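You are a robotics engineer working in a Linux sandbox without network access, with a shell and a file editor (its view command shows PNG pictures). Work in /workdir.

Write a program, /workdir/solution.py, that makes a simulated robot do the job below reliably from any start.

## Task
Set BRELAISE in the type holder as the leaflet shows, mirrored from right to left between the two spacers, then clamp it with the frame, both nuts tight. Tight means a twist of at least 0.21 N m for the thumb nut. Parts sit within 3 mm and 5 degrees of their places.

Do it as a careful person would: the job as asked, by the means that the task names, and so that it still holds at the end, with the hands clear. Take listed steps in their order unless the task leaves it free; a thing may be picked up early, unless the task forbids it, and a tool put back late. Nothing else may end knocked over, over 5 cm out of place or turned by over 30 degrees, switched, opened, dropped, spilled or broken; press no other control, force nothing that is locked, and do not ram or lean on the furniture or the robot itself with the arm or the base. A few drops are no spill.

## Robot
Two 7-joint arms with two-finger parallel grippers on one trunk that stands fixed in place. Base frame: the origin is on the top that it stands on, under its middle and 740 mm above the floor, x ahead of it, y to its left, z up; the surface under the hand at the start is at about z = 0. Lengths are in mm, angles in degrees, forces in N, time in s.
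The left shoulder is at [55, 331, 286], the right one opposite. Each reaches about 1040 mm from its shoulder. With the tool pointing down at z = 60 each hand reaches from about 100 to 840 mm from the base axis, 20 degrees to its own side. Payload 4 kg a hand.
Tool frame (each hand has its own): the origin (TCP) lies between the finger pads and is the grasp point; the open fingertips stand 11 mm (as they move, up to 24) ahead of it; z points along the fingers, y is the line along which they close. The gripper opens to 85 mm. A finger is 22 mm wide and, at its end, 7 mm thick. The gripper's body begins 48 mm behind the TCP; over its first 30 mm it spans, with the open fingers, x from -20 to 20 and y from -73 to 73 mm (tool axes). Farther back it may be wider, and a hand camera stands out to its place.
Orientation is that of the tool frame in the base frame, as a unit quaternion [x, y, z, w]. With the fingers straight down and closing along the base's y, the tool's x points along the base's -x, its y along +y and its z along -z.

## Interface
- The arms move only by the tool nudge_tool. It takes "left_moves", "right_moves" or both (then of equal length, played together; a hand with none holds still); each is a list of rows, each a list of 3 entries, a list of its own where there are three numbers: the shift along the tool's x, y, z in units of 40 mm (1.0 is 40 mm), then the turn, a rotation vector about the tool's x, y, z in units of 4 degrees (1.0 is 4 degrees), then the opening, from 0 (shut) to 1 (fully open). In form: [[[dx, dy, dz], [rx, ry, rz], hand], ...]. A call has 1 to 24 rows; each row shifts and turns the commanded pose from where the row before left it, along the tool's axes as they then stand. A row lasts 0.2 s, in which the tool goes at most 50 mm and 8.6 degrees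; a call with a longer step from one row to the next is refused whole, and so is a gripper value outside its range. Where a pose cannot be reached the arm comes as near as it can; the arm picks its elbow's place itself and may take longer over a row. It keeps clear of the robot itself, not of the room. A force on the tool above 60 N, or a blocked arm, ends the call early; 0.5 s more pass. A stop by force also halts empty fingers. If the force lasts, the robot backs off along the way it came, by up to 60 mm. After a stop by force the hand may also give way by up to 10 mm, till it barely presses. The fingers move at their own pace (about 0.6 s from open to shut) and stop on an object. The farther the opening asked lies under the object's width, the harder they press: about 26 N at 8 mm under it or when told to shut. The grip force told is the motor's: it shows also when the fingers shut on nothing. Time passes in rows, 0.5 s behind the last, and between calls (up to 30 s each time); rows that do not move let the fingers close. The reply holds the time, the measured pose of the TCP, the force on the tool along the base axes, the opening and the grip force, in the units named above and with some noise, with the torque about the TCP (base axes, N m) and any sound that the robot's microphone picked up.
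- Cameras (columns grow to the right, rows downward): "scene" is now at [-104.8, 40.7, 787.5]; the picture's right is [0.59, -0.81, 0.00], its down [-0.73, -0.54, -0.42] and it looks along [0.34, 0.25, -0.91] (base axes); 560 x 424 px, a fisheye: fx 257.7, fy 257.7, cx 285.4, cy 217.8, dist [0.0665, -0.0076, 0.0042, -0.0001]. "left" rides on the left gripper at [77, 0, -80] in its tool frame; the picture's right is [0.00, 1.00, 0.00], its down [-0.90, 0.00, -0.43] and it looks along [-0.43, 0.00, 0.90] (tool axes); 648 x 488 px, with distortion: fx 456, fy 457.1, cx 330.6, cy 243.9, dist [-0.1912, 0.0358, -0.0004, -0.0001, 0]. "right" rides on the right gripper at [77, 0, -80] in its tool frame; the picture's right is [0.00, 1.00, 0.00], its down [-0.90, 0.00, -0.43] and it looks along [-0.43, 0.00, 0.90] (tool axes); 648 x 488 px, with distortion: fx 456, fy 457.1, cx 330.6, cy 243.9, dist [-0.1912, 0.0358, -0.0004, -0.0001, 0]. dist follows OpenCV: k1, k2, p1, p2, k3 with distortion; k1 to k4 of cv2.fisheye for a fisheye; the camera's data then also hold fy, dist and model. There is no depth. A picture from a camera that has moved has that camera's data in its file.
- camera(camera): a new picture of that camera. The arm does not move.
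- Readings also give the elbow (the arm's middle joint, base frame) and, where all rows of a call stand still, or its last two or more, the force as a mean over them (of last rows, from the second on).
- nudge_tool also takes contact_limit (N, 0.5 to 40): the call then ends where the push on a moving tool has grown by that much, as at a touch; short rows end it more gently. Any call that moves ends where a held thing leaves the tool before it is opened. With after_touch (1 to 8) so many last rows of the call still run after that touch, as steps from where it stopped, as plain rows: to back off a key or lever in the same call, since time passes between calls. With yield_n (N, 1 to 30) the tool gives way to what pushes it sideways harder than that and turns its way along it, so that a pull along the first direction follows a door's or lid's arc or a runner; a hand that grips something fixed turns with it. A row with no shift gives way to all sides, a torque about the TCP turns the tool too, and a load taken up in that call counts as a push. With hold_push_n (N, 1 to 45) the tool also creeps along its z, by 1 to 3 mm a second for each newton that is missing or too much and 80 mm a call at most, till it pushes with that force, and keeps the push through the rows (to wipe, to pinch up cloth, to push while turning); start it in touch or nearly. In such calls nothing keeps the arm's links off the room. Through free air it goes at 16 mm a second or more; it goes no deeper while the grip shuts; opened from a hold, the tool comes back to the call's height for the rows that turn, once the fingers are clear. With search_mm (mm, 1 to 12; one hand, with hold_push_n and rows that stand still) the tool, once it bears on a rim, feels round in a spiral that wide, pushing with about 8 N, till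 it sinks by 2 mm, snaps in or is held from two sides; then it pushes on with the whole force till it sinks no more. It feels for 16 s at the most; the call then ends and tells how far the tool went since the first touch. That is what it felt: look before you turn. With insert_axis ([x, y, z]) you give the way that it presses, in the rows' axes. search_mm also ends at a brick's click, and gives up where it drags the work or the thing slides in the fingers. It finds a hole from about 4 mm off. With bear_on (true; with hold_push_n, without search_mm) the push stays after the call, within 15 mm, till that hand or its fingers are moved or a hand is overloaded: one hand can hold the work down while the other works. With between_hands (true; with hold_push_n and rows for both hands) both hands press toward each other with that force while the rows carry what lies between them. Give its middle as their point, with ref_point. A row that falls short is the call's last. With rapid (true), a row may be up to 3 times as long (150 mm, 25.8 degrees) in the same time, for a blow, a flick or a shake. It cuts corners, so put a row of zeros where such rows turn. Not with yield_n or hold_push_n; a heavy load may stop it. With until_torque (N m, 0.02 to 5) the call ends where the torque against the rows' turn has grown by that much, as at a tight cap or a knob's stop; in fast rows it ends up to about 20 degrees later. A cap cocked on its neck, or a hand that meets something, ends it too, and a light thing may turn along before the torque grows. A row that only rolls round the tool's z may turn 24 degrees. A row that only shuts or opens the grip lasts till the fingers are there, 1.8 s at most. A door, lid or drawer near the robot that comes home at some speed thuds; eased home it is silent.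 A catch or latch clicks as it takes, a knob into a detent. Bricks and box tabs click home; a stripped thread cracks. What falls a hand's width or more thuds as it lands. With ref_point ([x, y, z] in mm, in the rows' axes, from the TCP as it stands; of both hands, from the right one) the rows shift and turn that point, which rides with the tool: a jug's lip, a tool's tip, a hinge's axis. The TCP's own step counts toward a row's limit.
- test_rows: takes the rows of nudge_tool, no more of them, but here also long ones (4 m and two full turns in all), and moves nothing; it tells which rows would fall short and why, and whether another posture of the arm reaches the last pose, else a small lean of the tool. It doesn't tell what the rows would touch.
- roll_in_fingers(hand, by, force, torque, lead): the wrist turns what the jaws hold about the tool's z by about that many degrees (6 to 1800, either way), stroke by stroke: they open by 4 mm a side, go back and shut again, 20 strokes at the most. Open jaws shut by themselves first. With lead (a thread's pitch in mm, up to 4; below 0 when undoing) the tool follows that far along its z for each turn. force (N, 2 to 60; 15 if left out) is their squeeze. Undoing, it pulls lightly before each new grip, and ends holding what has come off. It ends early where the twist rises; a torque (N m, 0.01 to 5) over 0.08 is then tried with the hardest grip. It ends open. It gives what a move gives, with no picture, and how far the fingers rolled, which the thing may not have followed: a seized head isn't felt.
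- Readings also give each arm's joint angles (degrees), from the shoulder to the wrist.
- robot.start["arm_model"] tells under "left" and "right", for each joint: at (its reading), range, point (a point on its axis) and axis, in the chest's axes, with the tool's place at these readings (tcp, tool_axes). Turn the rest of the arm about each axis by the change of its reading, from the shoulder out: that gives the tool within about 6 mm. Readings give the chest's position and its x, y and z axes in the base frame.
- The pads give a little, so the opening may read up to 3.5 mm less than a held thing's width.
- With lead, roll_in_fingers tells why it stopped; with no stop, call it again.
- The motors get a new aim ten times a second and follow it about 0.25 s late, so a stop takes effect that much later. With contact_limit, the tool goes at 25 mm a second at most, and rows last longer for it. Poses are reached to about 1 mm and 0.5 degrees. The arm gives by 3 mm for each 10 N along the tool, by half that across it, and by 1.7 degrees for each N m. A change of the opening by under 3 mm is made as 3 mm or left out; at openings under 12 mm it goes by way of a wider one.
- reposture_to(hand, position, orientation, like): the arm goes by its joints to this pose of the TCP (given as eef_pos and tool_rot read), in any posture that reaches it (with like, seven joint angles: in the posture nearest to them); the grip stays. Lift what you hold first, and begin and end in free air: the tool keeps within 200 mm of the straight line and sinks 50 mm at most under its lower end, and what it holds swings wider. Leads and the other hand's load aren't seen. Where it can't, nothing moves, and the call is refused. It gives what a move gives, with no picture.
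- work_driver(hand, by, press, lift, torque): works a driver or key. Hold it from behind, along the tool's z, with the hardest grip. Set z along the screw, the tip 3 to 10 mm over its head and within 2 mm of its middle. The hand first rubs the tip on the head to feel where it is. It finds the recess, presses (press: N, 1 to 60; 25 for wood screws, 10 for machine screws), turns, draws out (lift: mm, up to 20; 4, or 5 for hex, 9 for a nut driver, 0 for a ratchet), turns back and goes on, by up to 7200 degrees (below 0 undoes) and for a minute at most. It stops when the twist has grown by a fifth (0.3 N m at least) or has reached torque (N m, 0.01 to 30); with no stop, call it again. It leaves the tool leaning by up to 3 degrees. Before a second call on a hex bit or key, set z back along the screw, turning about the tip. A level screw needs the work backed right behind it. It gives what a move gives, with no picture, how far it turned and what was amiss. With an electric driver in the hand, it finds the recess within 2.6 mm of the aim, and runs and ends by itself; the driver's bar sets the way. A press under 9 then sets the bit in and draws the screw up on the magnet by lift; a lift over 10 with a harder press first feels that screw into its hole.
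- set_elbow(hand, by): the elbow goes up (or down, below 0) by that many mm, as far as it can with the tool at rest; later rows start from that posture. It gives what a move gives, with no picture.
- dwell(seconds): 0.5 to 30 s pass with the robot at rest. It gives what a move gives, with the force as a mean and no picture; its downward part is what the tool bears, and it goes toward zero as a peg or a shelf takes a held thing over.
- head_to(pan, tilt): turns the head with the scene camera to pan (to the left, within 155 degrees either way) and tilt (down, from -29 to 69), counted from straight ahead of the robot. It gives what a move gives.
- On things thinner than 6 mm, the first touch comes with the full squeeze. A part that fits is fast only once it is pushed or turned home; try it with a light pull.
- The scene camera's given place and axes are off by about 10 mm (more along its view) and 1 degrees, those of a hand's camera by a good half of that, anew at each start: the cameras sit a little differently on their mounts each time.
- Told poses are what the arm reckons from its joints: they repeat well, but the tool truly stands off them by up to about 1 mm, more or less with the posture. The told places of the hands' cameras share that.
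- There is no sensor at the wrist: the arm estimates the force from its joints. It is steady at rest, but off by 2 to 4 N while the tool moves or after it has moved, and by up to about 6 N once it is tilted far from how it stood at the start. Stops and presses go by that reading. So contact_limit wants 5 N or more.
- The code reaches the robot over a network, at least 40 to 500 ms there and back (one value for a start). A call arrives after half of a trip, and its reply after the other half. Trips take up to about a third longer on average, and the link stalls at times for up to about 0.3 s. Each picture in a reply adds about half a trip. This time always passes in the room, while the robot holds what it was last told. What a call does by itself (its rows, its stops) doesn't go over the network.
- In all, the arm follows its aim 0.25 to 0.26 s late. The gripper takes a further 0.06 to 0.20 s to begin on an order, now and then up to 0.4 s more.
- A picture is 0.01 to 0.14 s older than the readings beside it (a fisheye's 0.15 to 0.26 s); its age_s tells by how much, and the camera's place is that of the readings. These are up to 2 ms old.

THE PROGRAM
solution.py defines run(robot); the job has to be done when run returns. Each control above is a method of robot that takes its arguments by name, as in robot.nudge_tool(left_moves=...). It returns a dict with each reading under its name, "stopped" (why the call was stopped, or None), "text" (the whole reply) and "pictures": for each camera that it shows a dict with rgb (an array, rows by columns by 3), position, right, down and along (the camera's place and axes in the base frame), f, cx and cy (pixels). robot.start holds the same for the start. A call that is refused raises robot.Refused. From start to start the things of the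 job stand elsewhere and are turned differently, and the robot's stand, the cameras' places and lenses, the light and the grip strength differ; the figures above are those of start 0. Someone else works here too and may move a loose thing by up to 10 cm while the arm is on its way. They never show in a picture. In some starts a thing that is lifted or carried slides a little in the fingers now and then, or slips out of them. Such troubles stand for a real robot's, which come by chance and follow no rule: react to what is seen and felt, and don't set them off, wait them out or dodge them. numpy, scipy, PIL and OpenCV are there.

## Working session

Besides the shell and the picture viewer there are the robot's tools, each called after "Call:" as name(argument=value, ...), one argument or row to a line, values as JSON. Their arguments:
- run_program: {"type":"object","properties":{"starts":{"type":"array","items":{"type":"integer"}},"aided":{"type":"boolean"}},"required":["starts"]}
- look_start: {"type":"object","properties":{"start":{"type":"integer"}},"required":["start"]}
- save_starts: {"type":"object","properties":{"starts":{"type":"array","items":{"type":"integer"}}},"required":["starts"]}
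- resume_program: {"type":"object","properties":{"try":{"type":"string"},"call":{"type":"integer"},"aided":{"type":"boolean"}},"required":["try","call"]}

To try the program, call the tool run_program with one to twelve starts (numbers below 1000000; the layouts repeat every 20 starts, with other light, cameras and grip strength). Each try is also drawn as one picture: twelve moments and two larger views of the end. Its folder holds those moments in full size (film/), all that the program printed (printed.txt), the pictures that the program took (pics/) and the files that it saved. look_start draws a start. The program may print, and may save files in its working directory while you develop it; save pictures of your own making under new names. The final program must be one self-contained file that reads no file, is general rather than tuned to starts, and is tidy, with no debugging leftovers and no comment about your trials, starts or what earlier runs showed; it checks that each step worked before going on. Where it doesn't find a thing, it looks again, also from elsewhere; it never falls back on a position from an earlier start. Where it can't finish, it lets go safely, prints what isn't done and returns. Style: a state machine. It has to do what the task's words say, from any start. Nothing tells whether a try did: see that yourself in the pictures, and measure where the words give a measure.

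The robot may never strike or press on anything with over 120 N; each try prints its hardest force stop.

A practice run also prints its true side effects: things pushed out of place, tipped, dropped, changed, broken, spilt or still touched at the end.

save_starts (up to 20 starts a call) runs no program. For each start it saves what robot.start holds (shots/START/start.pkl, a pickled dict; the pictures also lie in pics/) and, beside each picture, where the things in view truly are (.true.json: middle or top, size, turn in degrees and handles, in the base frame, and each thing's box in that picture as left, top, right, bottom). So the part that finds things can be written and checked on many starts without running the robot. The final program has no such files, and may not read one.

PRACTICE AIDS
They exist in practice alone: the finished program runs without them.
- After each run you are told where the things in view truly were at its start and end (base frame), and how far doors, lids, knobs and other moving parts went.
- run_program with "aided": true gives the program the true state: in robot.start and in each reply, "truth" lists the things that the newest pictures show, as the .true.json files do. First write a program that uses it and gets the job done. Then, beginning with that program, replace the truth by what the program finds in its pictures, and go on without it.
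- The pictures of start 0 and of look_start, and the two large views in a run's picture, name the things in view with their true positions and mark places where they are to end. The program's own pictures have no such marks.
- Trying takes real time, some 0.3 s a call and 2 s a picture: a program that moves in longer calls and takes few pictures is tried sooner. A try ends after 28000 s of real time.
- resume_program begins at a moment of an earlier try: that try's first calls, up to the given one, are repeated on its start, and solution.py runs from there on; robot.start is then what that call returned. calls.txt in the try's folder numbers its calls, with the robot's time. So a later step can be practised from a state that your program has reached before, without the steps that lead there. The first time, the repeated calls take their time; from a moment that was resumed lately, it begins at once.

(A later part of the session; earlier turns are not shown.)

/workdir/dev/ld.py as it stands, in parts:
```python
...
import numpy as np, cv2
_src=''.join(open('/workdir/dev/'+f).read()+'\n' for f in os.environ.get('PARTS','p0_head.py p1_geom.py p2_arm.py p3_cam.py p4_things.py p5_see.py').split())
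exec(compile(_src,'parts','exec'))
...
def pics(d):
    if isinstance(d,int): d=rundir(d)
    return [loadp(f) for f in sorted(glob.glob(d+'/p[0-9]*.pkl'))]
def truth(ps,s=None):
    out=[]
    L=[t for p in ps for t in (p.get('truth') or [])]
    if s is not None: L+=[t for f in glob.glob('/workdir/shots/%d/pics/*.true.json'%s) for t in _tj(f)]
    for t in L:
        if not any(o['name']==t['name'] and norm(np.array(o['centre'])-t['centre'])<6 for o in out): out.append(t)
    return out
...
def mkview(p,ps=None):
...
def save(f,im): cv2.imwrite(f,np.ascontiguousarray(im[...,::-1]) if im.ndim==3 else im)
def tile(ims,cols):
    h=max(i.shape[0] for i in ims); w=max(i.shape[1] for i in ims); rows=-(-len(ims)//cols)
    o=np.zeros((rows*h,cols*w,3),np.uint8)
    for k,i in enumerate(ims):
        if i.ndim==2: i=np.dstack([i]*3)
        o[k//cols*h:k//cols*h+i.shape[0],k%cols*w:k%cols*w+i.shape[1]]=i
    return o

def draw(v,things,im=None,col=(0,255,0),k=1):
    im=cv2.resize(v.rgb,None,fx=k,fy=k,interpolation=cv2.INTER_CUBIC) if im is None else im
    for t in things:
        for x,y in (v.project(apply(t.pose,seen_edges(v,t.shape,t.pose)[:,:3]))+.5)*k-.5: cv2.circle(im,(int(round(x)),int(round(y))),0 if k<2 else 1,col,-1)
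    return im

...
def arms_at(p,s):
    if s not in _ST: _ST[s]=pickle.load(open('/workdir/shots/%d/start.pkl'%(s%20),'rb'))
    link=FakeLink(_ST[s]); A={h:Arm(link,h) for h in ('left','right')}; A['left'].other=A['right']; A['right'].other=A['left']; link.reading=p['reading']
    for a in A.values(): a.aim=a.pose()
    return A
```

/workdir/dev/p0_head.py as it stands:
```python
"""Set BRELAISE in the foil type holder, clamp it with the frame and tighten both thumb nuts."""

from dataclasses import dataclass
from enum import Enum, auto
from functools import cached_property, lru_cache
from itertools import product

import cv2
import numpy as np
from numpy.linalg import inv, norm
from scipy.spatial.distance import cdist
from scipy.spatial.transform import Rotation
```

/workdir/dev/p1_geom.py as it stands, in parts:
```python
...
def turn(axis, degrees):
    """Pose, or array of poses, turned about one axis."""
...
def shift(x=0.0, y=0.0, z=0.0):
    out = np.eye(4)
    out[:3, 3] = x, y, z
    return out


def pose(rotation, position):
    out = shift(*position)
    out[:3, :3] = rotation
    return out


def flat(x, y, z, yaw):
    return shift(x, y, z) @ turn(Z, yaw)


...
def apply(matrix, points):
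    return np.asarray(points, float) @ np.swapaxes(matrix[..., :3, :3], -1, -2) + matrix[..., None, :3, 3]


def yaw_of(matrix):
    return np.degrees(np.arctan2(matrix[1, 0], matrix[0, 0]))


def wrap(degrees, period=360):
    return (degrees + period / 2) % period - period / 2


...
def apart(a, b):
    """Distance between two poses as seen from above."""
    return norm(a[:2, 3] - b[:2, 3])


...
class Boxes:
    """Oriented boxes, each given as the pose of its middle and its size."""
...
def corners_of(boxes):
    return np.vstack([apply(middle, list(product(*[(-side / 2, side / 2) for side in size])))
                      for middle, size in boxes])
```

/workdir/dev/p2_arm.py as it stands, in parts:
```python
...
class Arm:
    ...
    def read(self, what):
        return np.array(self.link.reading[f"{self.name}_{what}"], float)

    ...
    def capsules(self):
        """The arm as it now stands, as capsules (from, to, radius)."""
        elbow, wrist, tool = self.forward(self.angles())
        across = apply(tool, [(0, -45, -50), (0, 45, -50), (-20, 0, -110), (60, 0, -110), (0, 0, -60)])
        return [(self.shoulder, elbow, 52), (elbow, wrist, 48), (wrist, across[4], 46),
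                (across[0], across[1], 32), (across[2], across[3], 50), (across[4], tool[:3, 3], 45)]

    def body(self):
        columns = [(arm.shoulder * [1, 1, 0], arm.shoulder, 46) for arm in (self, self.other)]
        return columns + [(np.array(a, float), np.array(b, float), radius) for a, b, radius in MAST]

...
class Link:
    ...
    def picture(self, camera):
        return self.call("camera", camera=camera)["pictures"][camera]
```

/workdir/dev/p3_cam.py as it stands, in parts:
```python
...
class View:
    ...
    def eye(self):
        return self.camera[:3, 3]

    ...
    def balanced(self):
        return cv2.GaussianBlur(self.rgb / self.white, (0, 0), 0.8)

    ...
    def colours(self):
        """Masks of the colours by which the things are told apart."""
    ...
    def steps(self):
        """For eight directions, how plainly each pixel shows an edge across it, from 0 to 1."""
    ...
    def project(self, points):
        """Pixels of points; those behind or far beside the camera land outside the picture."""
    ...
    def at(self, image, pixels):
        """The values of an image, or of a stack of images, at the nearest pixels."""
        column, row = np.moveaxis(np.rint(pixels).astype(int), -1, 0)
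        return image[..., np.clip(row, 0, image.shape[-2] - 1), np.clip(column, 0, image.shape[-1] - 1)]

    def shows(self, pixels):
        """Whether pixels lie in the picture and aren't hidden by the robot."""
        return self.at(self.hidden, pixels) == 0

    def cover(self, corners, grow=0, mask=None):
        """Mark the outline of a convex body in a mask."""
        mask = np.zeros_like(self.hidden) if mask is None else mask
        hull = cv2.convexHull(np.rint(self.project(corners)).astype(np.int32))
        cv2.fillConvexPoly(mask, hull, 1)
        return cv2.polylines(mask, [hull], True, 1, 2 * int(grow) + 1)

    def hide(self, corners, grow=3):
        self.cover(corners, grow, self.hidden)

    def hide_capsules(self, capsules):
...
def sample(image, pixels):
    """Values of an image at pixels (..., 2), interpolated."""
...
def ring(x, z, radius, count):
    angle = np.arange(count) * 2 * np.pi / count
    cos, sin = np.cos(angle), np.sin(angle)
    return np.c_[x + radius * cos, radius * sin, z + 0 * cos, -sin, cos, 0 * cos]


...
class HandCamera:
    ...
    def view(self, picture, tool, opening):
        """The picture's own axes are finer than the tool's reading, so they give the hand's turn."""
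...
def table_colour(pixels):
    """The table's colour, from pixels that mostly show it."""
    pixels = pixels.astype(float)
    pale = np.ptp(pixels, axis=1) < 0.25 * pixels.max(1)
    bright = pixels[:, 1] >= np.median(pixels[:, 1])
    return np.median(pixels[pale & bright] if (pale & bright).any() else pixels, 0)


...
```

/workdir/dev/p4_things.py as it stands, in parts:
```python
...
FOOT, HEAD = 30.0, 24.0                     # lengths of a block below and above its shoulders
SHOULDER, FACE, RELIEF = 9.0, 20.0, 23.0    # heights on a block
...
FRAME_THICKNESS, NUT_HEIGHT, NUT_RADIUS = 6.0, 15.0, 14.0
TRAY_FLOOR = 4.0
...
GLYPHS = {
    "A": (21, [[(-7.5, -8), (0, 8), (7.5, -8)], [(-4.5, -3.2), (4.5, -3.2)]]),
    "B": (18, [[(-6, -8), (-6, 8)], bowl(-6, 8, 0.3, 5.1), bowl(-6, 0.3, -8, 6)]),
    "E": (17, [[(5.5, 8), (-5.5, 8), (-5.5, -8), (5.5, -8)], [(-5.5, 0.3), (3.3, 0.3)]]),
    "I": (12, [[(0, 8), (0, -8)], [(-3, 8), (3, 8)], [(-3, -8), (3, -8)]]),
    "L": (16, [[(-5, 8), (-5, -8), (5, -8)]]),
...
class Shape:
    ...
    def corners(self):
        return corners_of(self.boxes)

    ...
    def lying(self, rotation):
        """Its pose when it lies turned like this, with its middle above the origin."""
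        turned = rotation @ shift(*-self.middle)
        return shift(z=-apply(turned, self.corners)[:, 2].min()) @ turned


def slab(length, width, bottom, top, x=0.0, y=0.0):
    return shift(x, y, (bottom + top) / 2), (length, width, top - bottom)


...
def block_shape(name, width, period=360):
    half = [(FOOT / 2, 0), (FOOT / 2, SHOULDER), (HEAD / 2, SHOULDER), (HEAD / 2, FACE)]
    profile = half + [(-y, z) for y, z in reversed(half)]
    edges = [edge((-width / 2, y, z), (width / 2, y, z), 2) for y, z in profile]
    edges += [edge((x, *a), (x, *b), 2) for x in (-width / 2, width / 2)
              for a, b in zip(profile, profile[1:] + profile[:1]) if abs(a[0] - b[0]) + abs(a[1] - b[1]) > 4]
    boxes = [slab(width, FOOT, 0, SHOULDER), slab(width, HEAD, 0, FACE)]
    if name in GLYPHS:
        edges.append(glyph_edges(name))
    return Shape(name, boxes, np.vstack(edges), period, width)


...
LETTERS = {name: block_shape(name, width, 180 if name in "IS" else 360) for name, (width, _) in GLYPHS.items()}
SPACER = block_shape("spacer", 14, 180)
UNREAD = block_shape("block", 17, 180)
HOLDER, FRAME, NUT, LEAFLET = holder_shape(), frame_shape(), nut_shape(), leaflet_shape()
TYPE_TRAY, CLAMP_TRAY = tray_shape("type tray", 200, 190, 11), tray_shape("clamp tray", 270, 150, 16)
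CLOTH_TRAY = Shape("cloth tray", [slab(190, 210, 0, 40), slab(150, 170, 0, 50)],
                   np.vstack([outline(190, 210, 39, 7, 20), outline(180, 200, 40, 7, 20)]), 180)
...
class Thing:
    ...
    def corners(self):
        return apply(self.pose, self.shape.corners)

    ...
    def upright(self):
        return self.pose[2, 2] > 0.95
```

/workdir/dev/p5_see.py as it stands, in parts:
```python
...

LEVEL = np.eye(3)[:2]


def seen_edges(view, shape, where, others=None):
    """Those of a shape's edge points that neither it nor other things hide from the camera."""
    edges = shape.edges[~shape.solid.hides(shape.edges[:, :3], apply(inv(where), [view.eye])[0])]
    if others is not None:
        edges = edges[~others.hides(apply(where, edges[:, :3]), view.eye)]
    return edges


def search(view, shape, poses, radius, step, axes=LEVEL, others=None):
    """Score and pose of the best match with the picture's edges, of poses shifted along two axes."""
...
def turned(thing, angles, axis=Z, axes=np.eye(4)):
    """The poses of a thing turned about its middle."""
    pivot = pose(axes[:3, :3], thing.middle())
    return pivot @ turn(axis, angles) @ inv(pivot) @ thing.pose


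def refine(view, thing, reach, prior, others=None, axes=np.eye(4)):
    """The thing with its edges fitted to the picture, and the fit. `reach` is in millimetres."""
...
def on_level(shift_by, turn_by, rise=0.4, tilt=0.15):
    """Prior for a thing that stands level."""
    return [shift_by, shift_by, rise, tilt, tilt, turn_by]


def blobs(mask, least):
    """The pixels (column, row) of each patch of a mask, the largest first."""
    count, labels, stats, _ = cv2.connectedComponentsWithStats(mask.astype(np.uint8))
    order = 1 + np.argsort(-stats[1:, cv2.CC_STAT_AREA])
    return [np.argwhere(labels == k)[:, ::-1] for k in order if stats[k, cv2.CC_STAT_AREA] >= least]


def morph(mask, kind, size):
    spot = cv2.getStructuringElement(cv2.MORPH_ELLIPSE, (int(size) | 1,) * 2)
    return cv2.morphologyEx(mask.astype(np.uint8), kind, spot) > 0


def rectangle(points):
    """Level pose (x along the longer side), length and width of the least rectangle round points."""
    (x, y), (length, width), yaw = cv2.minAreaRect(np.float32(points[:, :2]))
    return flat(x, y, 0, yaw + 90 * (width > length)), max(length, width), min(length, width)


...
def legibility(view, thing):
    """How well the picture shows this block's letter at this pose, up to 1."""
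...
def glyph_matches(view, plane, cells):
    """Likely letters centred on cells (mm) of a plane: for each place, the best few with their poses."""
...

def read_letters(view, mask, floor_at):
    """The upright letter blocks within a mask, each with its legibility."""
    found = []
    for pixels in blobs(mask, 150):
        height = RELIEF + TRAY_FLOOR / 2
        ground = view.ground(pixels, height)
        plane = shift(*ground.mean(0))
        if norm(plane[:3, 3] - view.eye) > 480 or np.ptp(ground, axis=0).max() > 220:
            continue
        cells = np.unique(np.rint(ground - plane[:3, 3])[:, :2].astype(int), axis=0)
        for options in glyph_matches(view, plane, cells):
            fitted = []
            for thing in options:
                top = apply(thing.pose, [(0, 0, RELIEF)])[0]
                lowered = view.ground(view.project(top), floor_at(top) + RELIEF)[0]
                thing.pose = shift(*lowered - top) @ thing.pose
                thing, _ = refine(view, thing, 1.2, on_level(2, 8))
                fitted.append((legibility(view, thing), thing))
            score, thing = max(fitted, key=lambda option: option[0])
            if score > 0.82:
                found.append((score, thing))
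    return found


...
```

View /tmp/a.png

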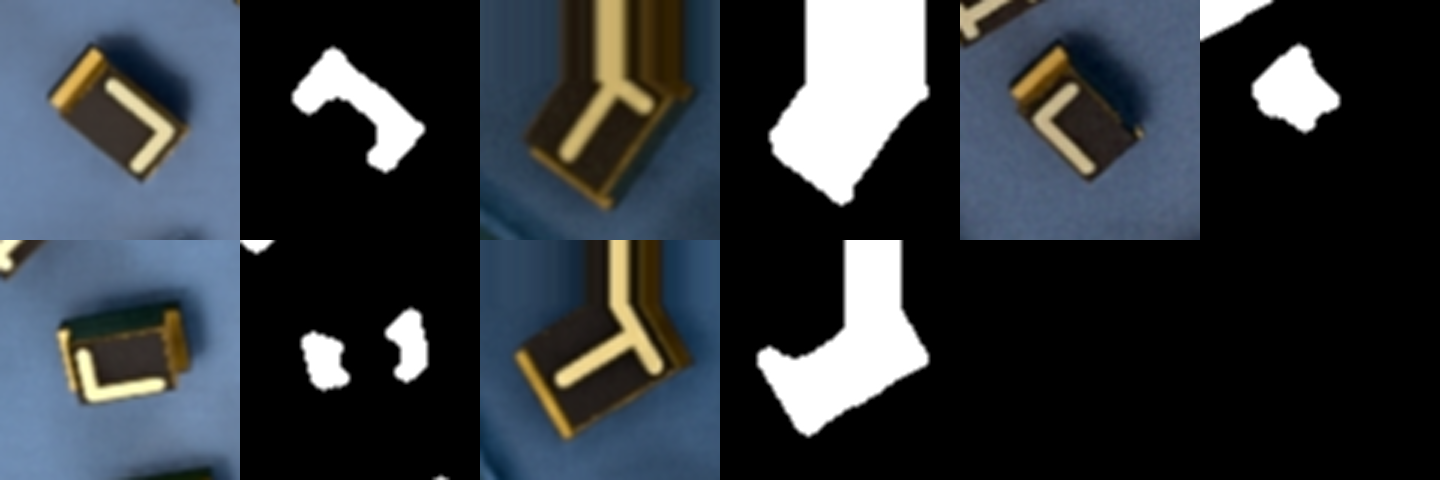

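View /tmp/b.png

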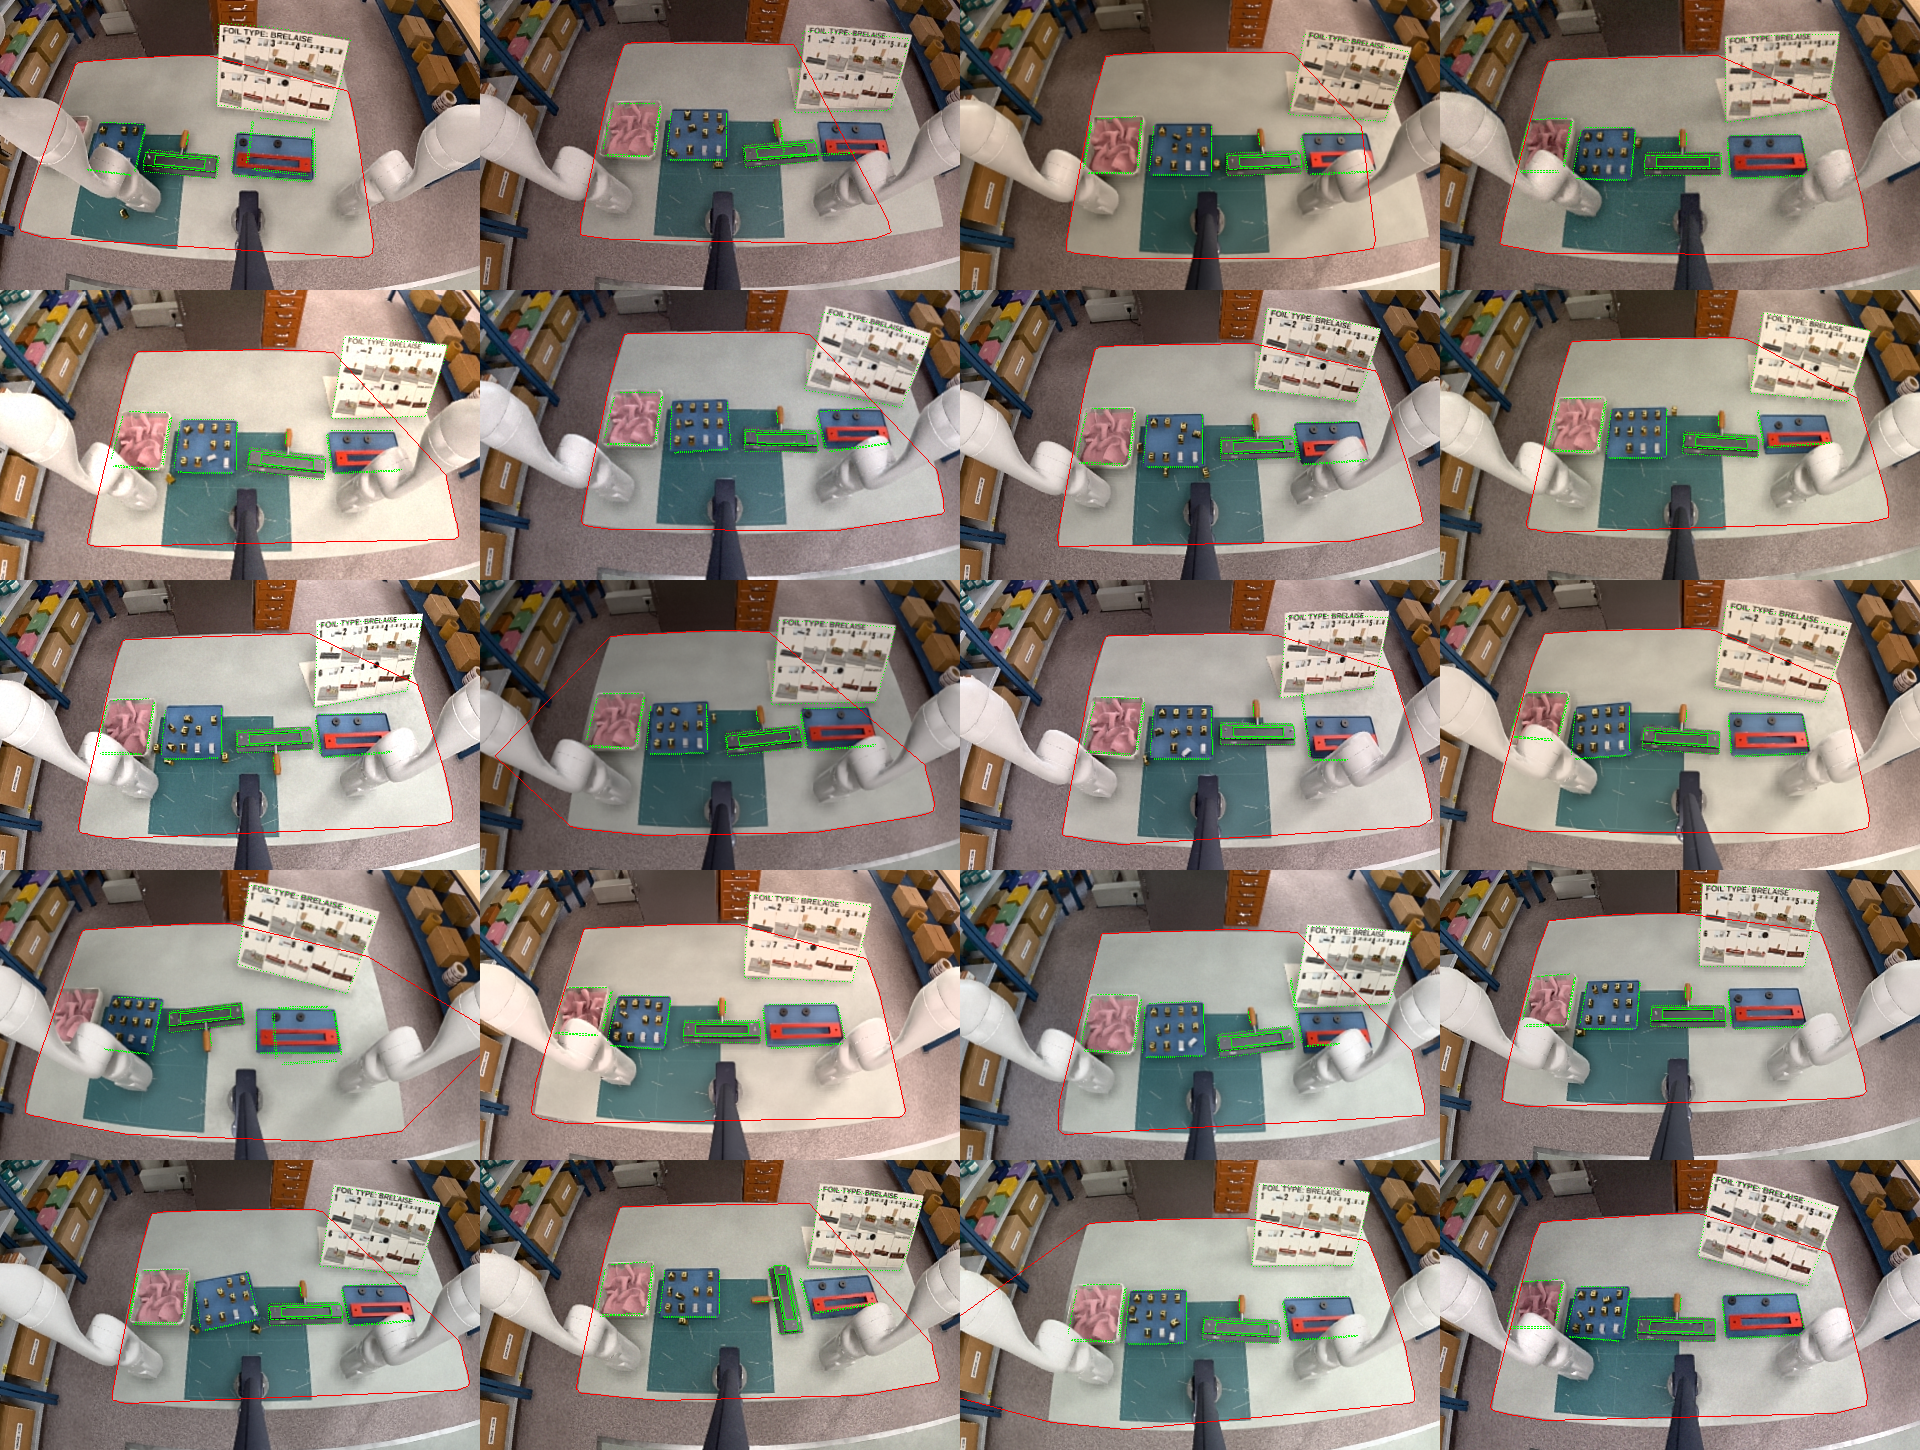

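```bash
cd /workdir/dev; python - <<'EOF'
s=open('p4_things.py').read()
s=s.replace('''    boxes = [slab(width, FOOT, 0, SHOULDER), slab(width, HEAD, 0, FACE)]
    if name in GLYPHS:''','''    boxes = [slab(width, FOOT, 0, SHOULDER), slab(width, HEAD, 0, FACE)]
    if name != "spacer":
        boxes.append(slab(width - 3, 19, 0, RELIEF))
    if name in GLYPHS:''')
s=s.replace('''UNREAD = block_shape("block", 17, 180)''','''UNREAD = [block_shape("block", width, 180) for width in (12.5, 17, 20.5)]''')
open('p4_things.py','w').write(s)

s=open('p5_see.py').read()
a=s.index('def read_letters'); 
s=s[:a]+'''def read_letters(view, floor_at):
    """The upright letter blocks in view."""
    found, height = [], RELIEF + TRAY_FLOOR / 2
    size = 9 * view.focal[0] / view.eye[2]
    for pixels in blobs(morph(morph(view.colours["brass"], cv2.MORPH_OPEN, 3), cv2.MORPH_DILATE, size), 4 * size ** 2):
        ground = view.ground(pixels, height)
        ground = ground[norm(ground - view.eye, axis=1) < FAR_SIGHT]
        if len(ground) < 100:
            continue
        plane = shift(*ground.mean(0))
        cells = np.unique(np.rint(ground - plane[:3, 3])[:, :2].astype(int), axis=0)
        for options in glyph_matches(view, plane, cells):
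            fitted = []
            for thing in options:
                top = apply(thing.pose, [(0, 0, RELIEF)])[0]
                thing.pose = shift(*view.ground(view.project(top), floor_at(top) + RELIEF)[0] - top) @ thing.pose
                fitted.append(refine(view, thing, 1.2, on_level(2, 8))[0])
            thing = max(fitted, key=lambda option: legibility(view, option))
            around = view.project(apply(thing.pose, ring(0, RELIEF, 15, 24)[:, :3]))
            if legibility(view, thing) > 0.82 and view.shows(around).all():
                found.append(thing)
    return found


def fit_region(view, shape, colour, height, near, radius):
    """Pose of a level rectangular thing that covers most of a colour and least of the bare table."""
    size = np.ptp(shape.corners, axis=0)[:2]
    cell = 2.5
    ticks = np.arange(-1, 1, cell / (radius + norm(size) / 2)) * (radius + norm(size) / 2)
    grid = np.stack([*np.meshgrid(ticks, ticks), np.full((len(ticks),) * 2, height)], -1)
    bare = view.colours["mat"] | view.colours["blue" if colour != "blue" else "table"]
    worth = view.colours[colour] - 1.0 * bare - 0.3 * view.colours["table"] - 0.01 * (view.hidden == 0)
    image = np.float32(view.at(worth, view.project(grid + [*near[:2], 0])))
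    beyond = norm(grid[..., :2], axis=-1) > radius
    best = (0.0, None)
    for yaw in range(0, 180, 2):
        spin = cv2.getRotationMatrix2D((len(ticks) / 2,) * 2, yaw, 1)
        score = cv2.blur(cv2.warpAffine(image, spin, image.shape), tuple(np.rint(size / cell).astype(int)))
        row, column = np.unravel_index(np.where(beyond, -1, score).argmax(), score.shape)
        if score[row, column] > best[0]:
            best = (score[row, column], Thing(shape, flat(*near[:2], 0, yaw) @ shift(ticks[column], ticks[row])))
    return best


def find_holder(view, mask):
    """Score and pose of the holder, found by its orange handle within a mask."""
    best = (0.0, None)
    least = 250 * (view.focal[0] / view.eye[2]) ** 2
    for patch in blobs(morph(view.colours["orange"] & mask, cv2.MORPH_CLOSE, 5), least)[:14]:
        handle, length, _ = rectangle(view.ground(patch, 24))
        for side in (-90, 90) if 48 < length < 95 else ():
            poses = handle @ turn(Z, side + np.arange(-16, 17, 4)) @ shift(y=-85)
            rough = Thing(HOLDER, search(view, HOLDER, poses, 16, 4)[1])
            score, where = search(view, HOLDER, turned(rough, range(-3, 4)), 5, 1.2)
            best = max(best, (score, Thing(HOLDER, where)), key=first_of)
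    return best


def find_leaflet(view):
    printed = (cv2.blur(np.minimum(view.steps.max(0) * 2, 1), (25, 25)) > 0.5)
    paper = printed & (cv2.blur(view.balanced[..., 0], (25, 25)) > 0.75)
    best = (0.1, None)
    for x, y in product(range(400, 720, 70), range(-700, 701, 70)):
        if view.at(paper, view.project([x - 25, y, 130])):
            poses = [flat(x, y, 0, yaw) for yaw in range(-126, -53, 6)]
            rough = Thing(LEAFLET, search(view, LEAFLET, poses, 52, 10)[1])
            score, where = search(view, LEAFLET, turned(rough, range(-4, 5, 2)), 12, 4)
            best = max(best, (score, Thing(LEAFLET, where)), key=first_of)
    if best[1]:
        where = refine(view, best[1], 8, on_level(15, 3, 8, 0.7))[0].pose
        return Thing(LEAFLET, flat(*where[:2, 3], 0, yaw_of(where)))
    return None


def read_scene(view):
    """The table's outline and the large things on it, roughly, from the head's picture."""
    near = view.project(list(product(range(-40, 620, 12), range(-420, 421, 12), [0])))
    view.white = np.float32(table_colour(sample(view.rgb, near[view.shows(near)])))
    leaflet = find_leaflet(view)
    if leaflet:
        view.hide(apply(leaflet.pose, LEAFLET.edges[:, :3]), 2)
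    bare = [view.ground(patch, 0)[:, :2]
            for patch in blobs(morph(view.colours["table"] | view.colours["mat"], cv2.MORPH_OPEN, 7), 150)]
    bare = np.vstack([patch for patch in bare if (np.abs(patch - [250, 0]) < [300, 520]).all(1).any()])
    table = cv2.convexHull(np.float32(bare[(np.abs(bare - [300, 0]) < [480, 950]).all(1)]))[:, 0]
    on_table = view.cover(np.c_[table, 0 * table[:, 0]], 4) > 0

    def places(colour, height, least):
        mask = morph(morph(view.colours[colour] & on_table, cv2.MORPH_OPEN, 3), cv2.MORPH_CLOSE, 9)
        return [view.ground(patch, height).mean(0) for patch in blobs(mask, least)]

    found = [leaflet, find_holder(view, on_table)[1]]
    found += [fit_region(view, CLOTH_TRAY, "pink", 30, place, 110)[1] for place in places("pink", 30, 40)[:1]]
    trays, frames = places("blue", 8, 400)[:2], places("red", 22, 50)[:1]
    for place in trays:
        shape = CLAMP_TRAY if any(norm(place - frame) < 130 for frame in frames) else TYPE_TRAY
        found.append(fit_region(view, shape, "blue", 8, place, 70)[1])
    return table, [thing for thing in found if thing]


BLOCK_RESTS = [np.eye(4), turn(Y, 90), turn(X, 98), turn(X, 180)]


def odd_patches(view, known):
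    """The pixels of patches, about a block in size, that stand out from what lies round them."""
    scale = view.focal[0] / view.eye[2]
    small = cv2.resize(np.uint8(np.clip(150 * view.balanced ** 0.7, 0, 255)), None, fx=0.25, fy=0.25,
                       interpolation=cv2.INTER_AREA)
    around = cv2.resize(cv2.medianBlur(small, int(19 * scale) | 1), view.hidden.shape[::-1])
    odd = np.abs(150 * view.balanced ** 0.7 - around).max(2) > 16
    odd &= ~view.colours["blue"] & ~view.colours["mat"] & (view.hidden == 0) & (known == 0)
    odd = morph(morph(odd, cv2.MORPH_CLOSE, 3), cv2.MORPH_OPEN, 6 * scale)
    return blobs(odd, 110 * scale ** 2)


def identify(view, patch, floor_at, others):
    """The nut, spacer or unread block that a patch shows, or None."""
    middle = view.ground(patch, 14).mean(0)
    share = {name: view.at(view.colours[name], patch).mean() for name in ("brass", "black", "pink", "red")}
    if share["brass"] > 0.3:
        options = list(product(UNREAD, BLOCK_RESTS))
    else:
        options = [(SPACER, rest) for rest in BLOCK_RESTS] + [(NUT, np.eye(4))] * int(share["black"] > 0.4)
    if share["pink"] + share["red"] > 0.3:
        return None
    spread = np.clip(np.ptp(view.ground(patch, 14), axis=0).max() / 2 - 6, 9, 24)
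    base = shift(*middle[:2], floor_at(middle))
    rough = []
    for shape, rest in options:
        yaws = [0] if shape is NUT else range(0, 360 if abs(rest[2, 2]) < 0.5 else 180, 12)
        rough.append((*search(view, shape, base @ turn(Z, yaws) @ shape.lying(rest), spread, 2, others=others), shape))
    best = (0.2, None)
    for _, where, shape in sorted(rough, key=first_of)[-4:]:
        thing = Thing(shape, where)
        thing, fit = refine(view, thing, 2, on_level(2, 8, 1, 0.3 if thing.upright() else 3), others)
        if fit.matched > 0.5 and in_view(view, thing) > 0.9:
            best = max(best, (search(view, shape, [thing.pose], 0, 0.1, others=others)[0], thing), key=first_of)
    return best[1]


def in_view(view, thing, others=None):
    """The share of a thing's near side that the picture shows."""
    whole = seen_edges(view, thing.shape, thing.pose)
    points = apply(thing.pose, seen_edges(view, thing.shape, thing.pose, others)[:, :3])
    return view.shows(view.project(points)).sum() / max(len(whole), 1)


'''
s=s.replace("LEVEL = np.eye(3)[:2]\n","LEVEL = np.eye(3)[:2]\nFAR_SIGHT = 450\nfirst_of = itemgetter(0)\n")
open('p5_see.py','w').write(s)
s=open('p0_head.py').read().replace("from itertools import product\n","from itertools import product\nfrom operator import itemgetter\n"); open('p0_head.py','w').write(s)
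EOF
cat > p6_bench.py <<'EOF'
# ---------------------------------------------------------------------------------------------
# What is known of the table
# ---------------------------------------------------------------------------------------------

TRAY_COLOURS = {TYPE_TRAY: ("blue", 7), CLAMP_TRAY: ("blue", 10), CLOTH_TRAY: ("pink", 30)}
SCENE_DOUBT = 35.0


class Bench:
    """The large things, the loose parts, and the parts already mounted on the holder."""

    def __init__(self, table, large):
        self.table = table
        self.large = {thing.shape: Thing(thing.shape, thing.pose, SCENE_DOUBT) for thing in large}
        self.rough = {thing.shape: thing.pose for thing in large}
        self.loose = []
        self.mounted = []   # with their poses on the holder

    @property
    def holder(self):
        return self.large[HOLDER]

    def on_holder(self):
        return [Thing(part.shape, self.holder.pose @ part.pose) for part in self.mounted]

    def things(self, but=()):
        return [thing for thing in [*self.large.values(), *self.loose, *self.on_holder()] if thing not in but]

    def boxes(self, but=(), extra=()):
        """The things as obstacles, each grown by its doubt."""
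        return Boxes([box for thing in [*self.things(but), *extra] for box in thing.boxes(thing.doubt)])

    def screens(self, but=(), extra=()):
        """The things as they hide one another."""
        return Boxes([box for thing in [*self.things(but), *extra] for box in thing.boxes()] or [slab(1, 1, -2, -1)])

    def on_table(self, point, margin=0.0):
        return cv2.pointPolygonTest(self.table, (float(point[0]), float(point[1])), True) > margin

    def floor_at(self, point):
        """The height of the tray floor or table under a point."""
        for shape in (TYPE_TRAY, CLAMP_TRAY):
            if shape in self.large:
                inside = np.abs(apply(inv(self.large[shape].pose), [point])[0]) < shape.corners.max(0)
                if inside[:2].all():
                    return TRAY_FLOOR
        return 0.0

    def update(self, view):
        """Take in a picture from a hand."""
        if LEAFLET in self.large:
            view.hide(apply(self.large[LEAFLET].pose, LEAFLET.edges[:, :3]), 8)
        for shape in TRAY_COLOURS.keys() & self.large.keys():
            self.see_tray(view, self.large[shape])
        self.see_holder(view)
        self.adjust_rough()
        self.see_loose(view)

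    def see_tray(self, view, tray):
        colour, height = TRAY_COLOURS[tray.shape]
        if in_view(view, tray) < 0.2 or norm(tray.middle() - view.eye) > 550:
            return
        others = self.screens([tray])
        if tray.doubt < 6:
            seen, fit = refine(view, tray, 2.5, on_level(0.5, 0.3), others)
            if fit.matched > 0.3 or fit.shown < 40:
                tray.pose = level(seen.pose) if fit.matched > 0.5 else tray.pose
                return
        score, seen = fit_region(view, tray.shape, colour, height, tray.middle(), 70)
        if score > 0.3:
            seen.pose = search(view, tray.shape, turned(seen, [*range(-4, 5), *range(86, 95)]), 14, 2, others=others)[1]
            seen, fit = refine(view, seen, 3, on_level(3, 2), others)
            if fit.matched > 0.4 and in_view(view, seen) > 0.55:
                tray.pose, tray.doubt = level(seen.pose), 1.0

    def see_holder(self, view, extra=()):
        """Fit the holder where it was, or else find it anew. Returns it as fitted, or None."""
        holder = self.holder
        others = self.screens([holder], extra)
        if holder.doubt < 6:
            if in_view(view, holder, others) < 0.15 or norm(holder.middle() - view.eye) > FAR_SIGHT:
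                return None
            seen, fit = refine(view, holder, 2.0, on_level(0.7, 0.4), others)
            if fit.matched > 0.5:
                if fit.spread[:2].max() < 0.25:
                    holder.pose = level(seen.pose)
                return seen
        score, seen = find_holder(view, view.hidden == 0)
        if score > 0.15:
            seen, fit = refine(view, seen, 2.0, on_level(2, 1))
            if fit.matched > 0.5 and in_view(view, seen) > 0.6:
                holder.pose, holder.doubt = level(seen.pose), 0.0
                return seen
        return None

    def adjust_rough(self):
        """Shift what only the head has seen by the head's error at the nearest thing a hand has seen."""
        known = [shape for shape in self.rough if self.large[shape].doubt < 6]
        for shape in self.rough.keys() - known if known else ():
            near = min(known, key=lambda other: apart(self.rough[other], self.rough[shape]))
            error = self.large[near].pose[:2, 3] - self.rough[near][:2, 3]
            if norm(error) < 1.5 * SCENE_DOUBT:
                self.large[shape].pose, self.large[shape].doubt = shift(*error) @ self.rough[shape], 12.0

    def see_loose(self, view):
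        """Find the loose parts in view, and forget those that are gone."""
        found = [thing for thing in read_letters(view, self.floor_at) if self.free_standing(thing)]
        found += self.find_frame(view)
        for thing in self.loose:
            if thing.shape.name in ("spacer", "nut", "block") and not self.overlaps(thing, found):
                found += self.follow(view, thing)
        known = np.zeros_like(view.hidden)
        for thing in found + self.on_holder() + [self.large[shape] for shape in self.large.keys() & {HOLDER, CLOTH_TRAY}]:
            for box in thing.boxes(1 + thing.doubt / 2):
                view.cover(corners_of([box]), 1, known)
        for patch in odd_patches(view, known)[:8]:
            middle = view.ground(patch, 14).mean(0)
            if self.on_table(middle) and norm(middle - view.eye) < FAR_SIGHT:
                thing = identify(view, patch, self.floor_at, Boxes(self.large[HOLDER].boxes() + [
                    box for other in found for box in other.boxes()]))
                if thing and not self.overlaps(thing, found) and self.free_standing(thing):
                    found.append(thing)
        for thing in found:
            thing.doubt = norm(thing.middle() - view.eye) / 400
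        kept = []
        for thing in self.loose:
            twin = self.overlaps(thing, found)
            if twin and twin.shape in UNREAD and twin.upright() and thing.shape.name in LETTERS:
                found.remove(twin)
                kept.append(thing)
            elif not twin and not self.plainly_shows(view, thing):
                kept.append(thing)
        self.loose = kept + found

    def plainly_shows(self, view, thing):
        margin = apply(shift(*thing.middle()), ring(0, 8, 24, 16)[:, :3])
        return (norm(thing.middle() - view.eye) < FAR_SIGHT - 50 and view.shows(view.project(margin)).all()
                and in_view(view, thing, self.screens([thing])) > 0.7)

    def free_standing(self, thing):
        return self.on_table(thing.middle()) and not self.overlaps(thing, self.on_holder())

    @staticmethod
    def overlaps(thing, others):
        """The one among others that stands in the same place, or None."""
        return next((other for other in others if (other.shape is FRAME) == (thing.shape is FRAME)
                     and norm(other.middle() - thing.middle()) < 11 + 200 * (thing.shape is FRAME)), None)

    def follow(self, view, thing):
        """A known part, refitted, if it still shows where it was."""
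        others = self.screens([thing])
        if in_view(view, thing, others) < 0.6 or norm(thing.middle() - view.eye) > FAR_SIGHT:
            return []
        where = search(view, thing.shape, turned(thing, (-4, 0, 4)), 3, 1, others=others)[1]
        tilt = 0.3 if thing.upright() else 2
        seen, fit = refine(view, Thing(thing.shape, where), 1.2, on_level(1.5, 4, 0.5, tilt), others)
        return [seen] if fit.matched > 0.55 else []

    def find_frame(self, view):
        mask = morph(view.colours["red"], cv2.MORPH_OPEN, 3)
        if mask.sum() < 1500 * (view.focal[0] / view.eye[2]) ** 2 or any(part.shape is FRAME for part in self.mounted):
            return []
        middle = np.median(view.ground(np.argwhere(mask)[::7, ::-1], 20), 0)
        options = []
        for bottom in (16, 0, 8) if self.on_table(middle) else ():
            _, frame = fit_region(view, FRAME, "red", bottom + FRAME_THICKNESS, middle, 110)
            if frame:
                frame.pose = search(view, FRAME, shift(z=bottom) @ turned(frame, np.arange(-2, 2.1, 0.5)), 8, 1.3)[1]
                frame, fit = refine(view, frame, 2.5, on_level(3, 2, 4, 1))
                options.append((fit.matched, frame))
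                if fit.matched > 0.8:
                    break
        matched, frame = max(options, key=first_of, default=(0, None))
        return [frame] if matched > 0.6 and in_view(view, frame) > 0.62 else []


def level(where):
    """The same place, standing level on the table."""
    return flat(*where[:2, 3], 0, yaw_of(where))


EOF
sed -i "s/p4_things.py p5_see.py'/p4_things.py p5_see.py p6_bench.py'/" ld.py
cat > /tmp/t4.py <<'EOF'
from ld import *
import time
NM={'leaflet':'foil type leaflet','holder':'type holder','cloth tray':'face cloth tray','type tray':'brass type tray','clamp tray':'type clamp tray','frame':'clamp frame','nut':'thumb nut','spacer':'blank spacer'}
for s in eval(os.environ.get('S','range(20)')):
    ps=pics(s); T=truth(ps,s); v=mkview(ps[0]); A=arms_at(ps[0],s); t0=time.time()
    v.hide_capsules(A['left'].body()+A['left'].capsules()+A['right'].capsules())
    b=Bench(*read_scene(v)); out=[]
    for p in ps[1:]:
        v=mkview(p,ps); A=arms_at(p,s); a=A[p['cam']]; v.hide_capsules(a.body()+a.other.capsules()); b.update(v)
        im=draw(v,b.large.values(),col=(255,0,255)); out.append(draw(v,b.loose,im))
    save('/tmp/s%d.png'%s,tile(out,3))
    line='%d %.1fs'%(s,(time.time()-t0)/len(ps)); used=[]; ok=''
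    for f in b.things():
        c=apply(f.pose@shift(y=40),[(0,0,22)])[0] if f.shape is HOLDER else f.middle(); n=f.shape.name
        C=[t for t in T if t['name']==NM.get(n,'letter %s block'%n.lower()) or (n=='block' and 'letter' in t['name'])]
        if not C: line+=' %s?'%n; continue
        t=min(C,key=lambda t:norm(c-t['centre'])); used.append(t); d=c-t['centre']; a=wrap(yaw_of(f.pose)-t['yaw'],f.shape.period)
        if f.shape in b.large: d[2]=0
        if norm(d)>2.5 or abs(a)>3 or n=='block': line+=' %s%s%d/%d'%(n[:5],d.round().astype(int),a,f.doubt)+('' if f.upright() else 'TIP%s'%f.shape.width)
    print(line,'MISSING',[t['name'] for t in T if t not in used and 'cloth' not in t['name']],flush=True)
EOF
S='range(0,10)' python - < /tmp/t4.py > /tmp/o1 2>&1 & S='range(10,20)' python - < /tmp/t4.py > /tmp/o2 2>&1; wait; cat /tmp/o1 /tmp/o2
```

```text
0 2.4s leafl[14 -4  0]-1/12 clamp[0 4 0]0/1 type [4 3 0]0/1 space[ 23 135  -3]9/0TIP14 block[0 0 0]-55/0TIP17 frame[ 0  0 -3]0/0 MISSING []
1 2.3s leafl[ 2 -6  0]0/12 cloth tray? type [4 2 0]0/1 clamp[ 2 -4  0]-1/1 space[  6 132  -7]-10/0TIP14 space[-27 149  -4]0/0TIP14 space[-2  0 -2]0/0 block[ 3  0 -3]0/0TIP17 space[121 -43  -5]-81/0TIP14 space[-235 -186    1]-89/1TIP14 frame[-1  0 -3]0/0 MISSING ['thumb nut', 'foil type leaflet']
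2 2.1s cloth tray? type [-6  3  0]89/1 clamp[-2 -3  0]0/1 space[  8 150  -3]0/0TIP14 space[  41 -240   -7]-78/0TIP14 space[126 -44  -5]-82/0TIP14 space[  43 -307   -7]-88/0TIP14 MISSING []
3 2.9s leafl[4 7 0]0/12 cloth[-8  6  0]-4/12 clamp[-3  4  0]0/1 space[ 58 131   1]0/0TIP14 block[ 0 -3 -7]-24/0TIP12.5 space[136 111   0]89/0TIP14 space[-24 134   0]-1/0TIP14 block[-2  5 -6]-40/1TIP12.5 space[137 -40  -5]-88/0TIP14 frame[-1  0 -3]0/0 MISSING []
4 2.5s leafl[6 8 0]0/12 cloth tray? type [3 3 0]0/1 clamp[-2  5  0]0/1 block[1 0 0]-65/0TIP12.5 space[ 0  1 -2]1/0 space[136 -44  -7]0/0TIP14 space[  26 -301   -5]82/0 frame[ 0  0 -3]0/0 MISSING []
5 2.1s leafl[ 0 10  0]0/12 cloth tray? type [ -7 -13   0]89/1 clamp[2 5 0]0/1 MISSING []
6 2.2s leafl[11  4  0]1/12 holde[6 0 0]0/0 cloth tray? type [3 2 0]0/1 clamp[-3  4  0]0/1 space[ 93 150  -3]0/0TIP14 space[110 -44  -4]-87/0TIP14 space[126 -44  -5]-84/0TIP14 space[-231 -187    1]-89/1TIP14 space[ 121 -160   -4]-89/0TIP14 MISSING []
7 2.0s leafl[16  5  0]1/12 cloth tray? type [4 3 0]0/1 clamp[4 5 0]0/1 space[-41 120   1]89/0TIP14 space[141 -33   2]-6/0TIP14 space[ -30 -224   -4]85/0TIP14 MISSING ['letter a block']
8 2.1s leafl[13 11  0]0/12 cloth[-5  6  0]-2/12 type [2 1 0]0/1 clamp[4 5 0]0/1 space[111 151   1]0/0TIP14 space[121 -45  -4]-89/1TIP14 space[138 -41  -4]-89/0 space[  63 -308    1]-88/0TIP14 space[  75 -211   -4]-88/0TIP14 frame[ 0  0 -3]0/0 space[ -21 -391   -3]-89/0TIP14 MISSING []
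9 2.3s leafl[8 9 0]1/12 cloth tray? clamp[0 3 0]0/1 space[-127  134   -4]-2/0TIP14 space[135 -31   1]0/0TIP14 space[  57 -227   -4]-88/0TIP14 space[ -35 -216   -4]88/0TIP14 MISSING []
10 2.2s leafl[12 -8  0]-2/12 cloth tray? type [-5 -3  0]89/1 clamp[-3 -3  0]0/1 space[103 143  -3]46/0TIP14 space[ 47 143   1]46/0TIP14 space[ 1 -2  4]0/0TIP14 space[  58 -294   -4]-4/0 block[6 2 2]-2/0TIP17 space[  39 -293   -4]-1/0 space[ 122 -146   -4]89/0TIP14 space[  16 -356   -4]-8/0TIP14 MISSING []
11 2.2s leafl[ 4 -2  0]0/12 cloth[ 4 18  0]0/12 type [2 3 0]0/1 clamp[-3 -3  0]0/1 space[ 50 169   2]83/0TIP14 block[0 2 2]0/0TIP12.5 space[-22 138   1]84/0TIP14 space[  48 -296   -4]-15/0 space[ -29 -201   -4]-6/0TIP14 frame[-1  0 -3]0/0 MISSING []
12 2.3s leafl[21 -3  0]-3/12 cloth[-2 30  0]-8/12 space[ 49 159   2]-78/0TIP14 space[ 95 130   2]-85/0TIP14 space[-67 130   0]-86/0TIP14 block[ 5 -7 -6]48/0TIP12.5 frame[ 0  0 -2]0/0 space[ -11 -597    0]-86/1TIP14 MISSING []
13 2.3s leafl[6 2 0]1/12 cloth[-9 15  0]-4/12 type [0 3 0]0/1 clamp[-3 -1  0]0/1 space[  6 137  -7]1/0TIP14 space[130 139   0]89/0TIP14 space[-43 131   5]0/0TIP14 block[-5  8  2]9/0TIP12.5 space[135 -44  -5]89/0TIP14 space[ -29 -215   -7]0/0TIP14 space[  72 -232   -4]89/0TIP14 frame[-1  0 -3]0/0 MISSING []
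14 2.6s leafl[16  2  0]0/12 holde[8 2 0]0/0 cloth tray? type [-1  2  0]0/1 clamp[5 1 0]0/1 block[3 2 0]-1/0TIP17 MISSING []
15 1.6s leafl[15  9  0]1/12 cloth[-14   6   0]0/12 type [0 3 0]0/1 clamp[4 5 0]0/1 space[111 134   1]88/0TIP14 space[ -19 -249   -7]89/1TIP14 space[122 -43  -6]-89/0TIP14 frame[ 0  0 -3]0/0 MISSING []
16 2.0s leafl[12 -1  0]0/12 cloth tray? type [4 3 0]0/1 clamp[ 4 -2  0]0/1 space[-90 161  -4]-12/0TIP14 block[18  4  2]0/0TIP17 MISSING []
17 2.0s leafl[5 9 0]0/12 cloth tray? type [5 3 0]0/1 clamp[3 3 0]0/1 space[  41 -284   -7]-78/0TIP14 space[123 -43  -5]-86/0TIP14 space[ -47 -232   -3]4/0TIP14 space[  79 -208    1]89/0TIP14 MISSING []
18 2.1s leafl[ 8 13  0]1/12 cloth tray? type [1 2 0]0/1 clamp[-3  4  0]0/1 space[-49 106  -5]4/0TIP14 space[139 -58  -5]-84/0TIP14 space[  70 -247   -4]87/0TIP14 frame[ 0  0 -3]0/0 MISSING []
19 2.3s leafl[10  8  0]1/12 cloth[-8 12  0]4/12 type [3 2 0]0/1 clamp[-1  4  0]0/1 space[ 59 149  -3]0/0TIP14 space[-13 149  -3]0/0TIP14 space[-282  128   -6]88/0TIP14 space[127 -44  -5]-87/0TIP14 frame[ 0  0 -4]0/0 MISSING []
```

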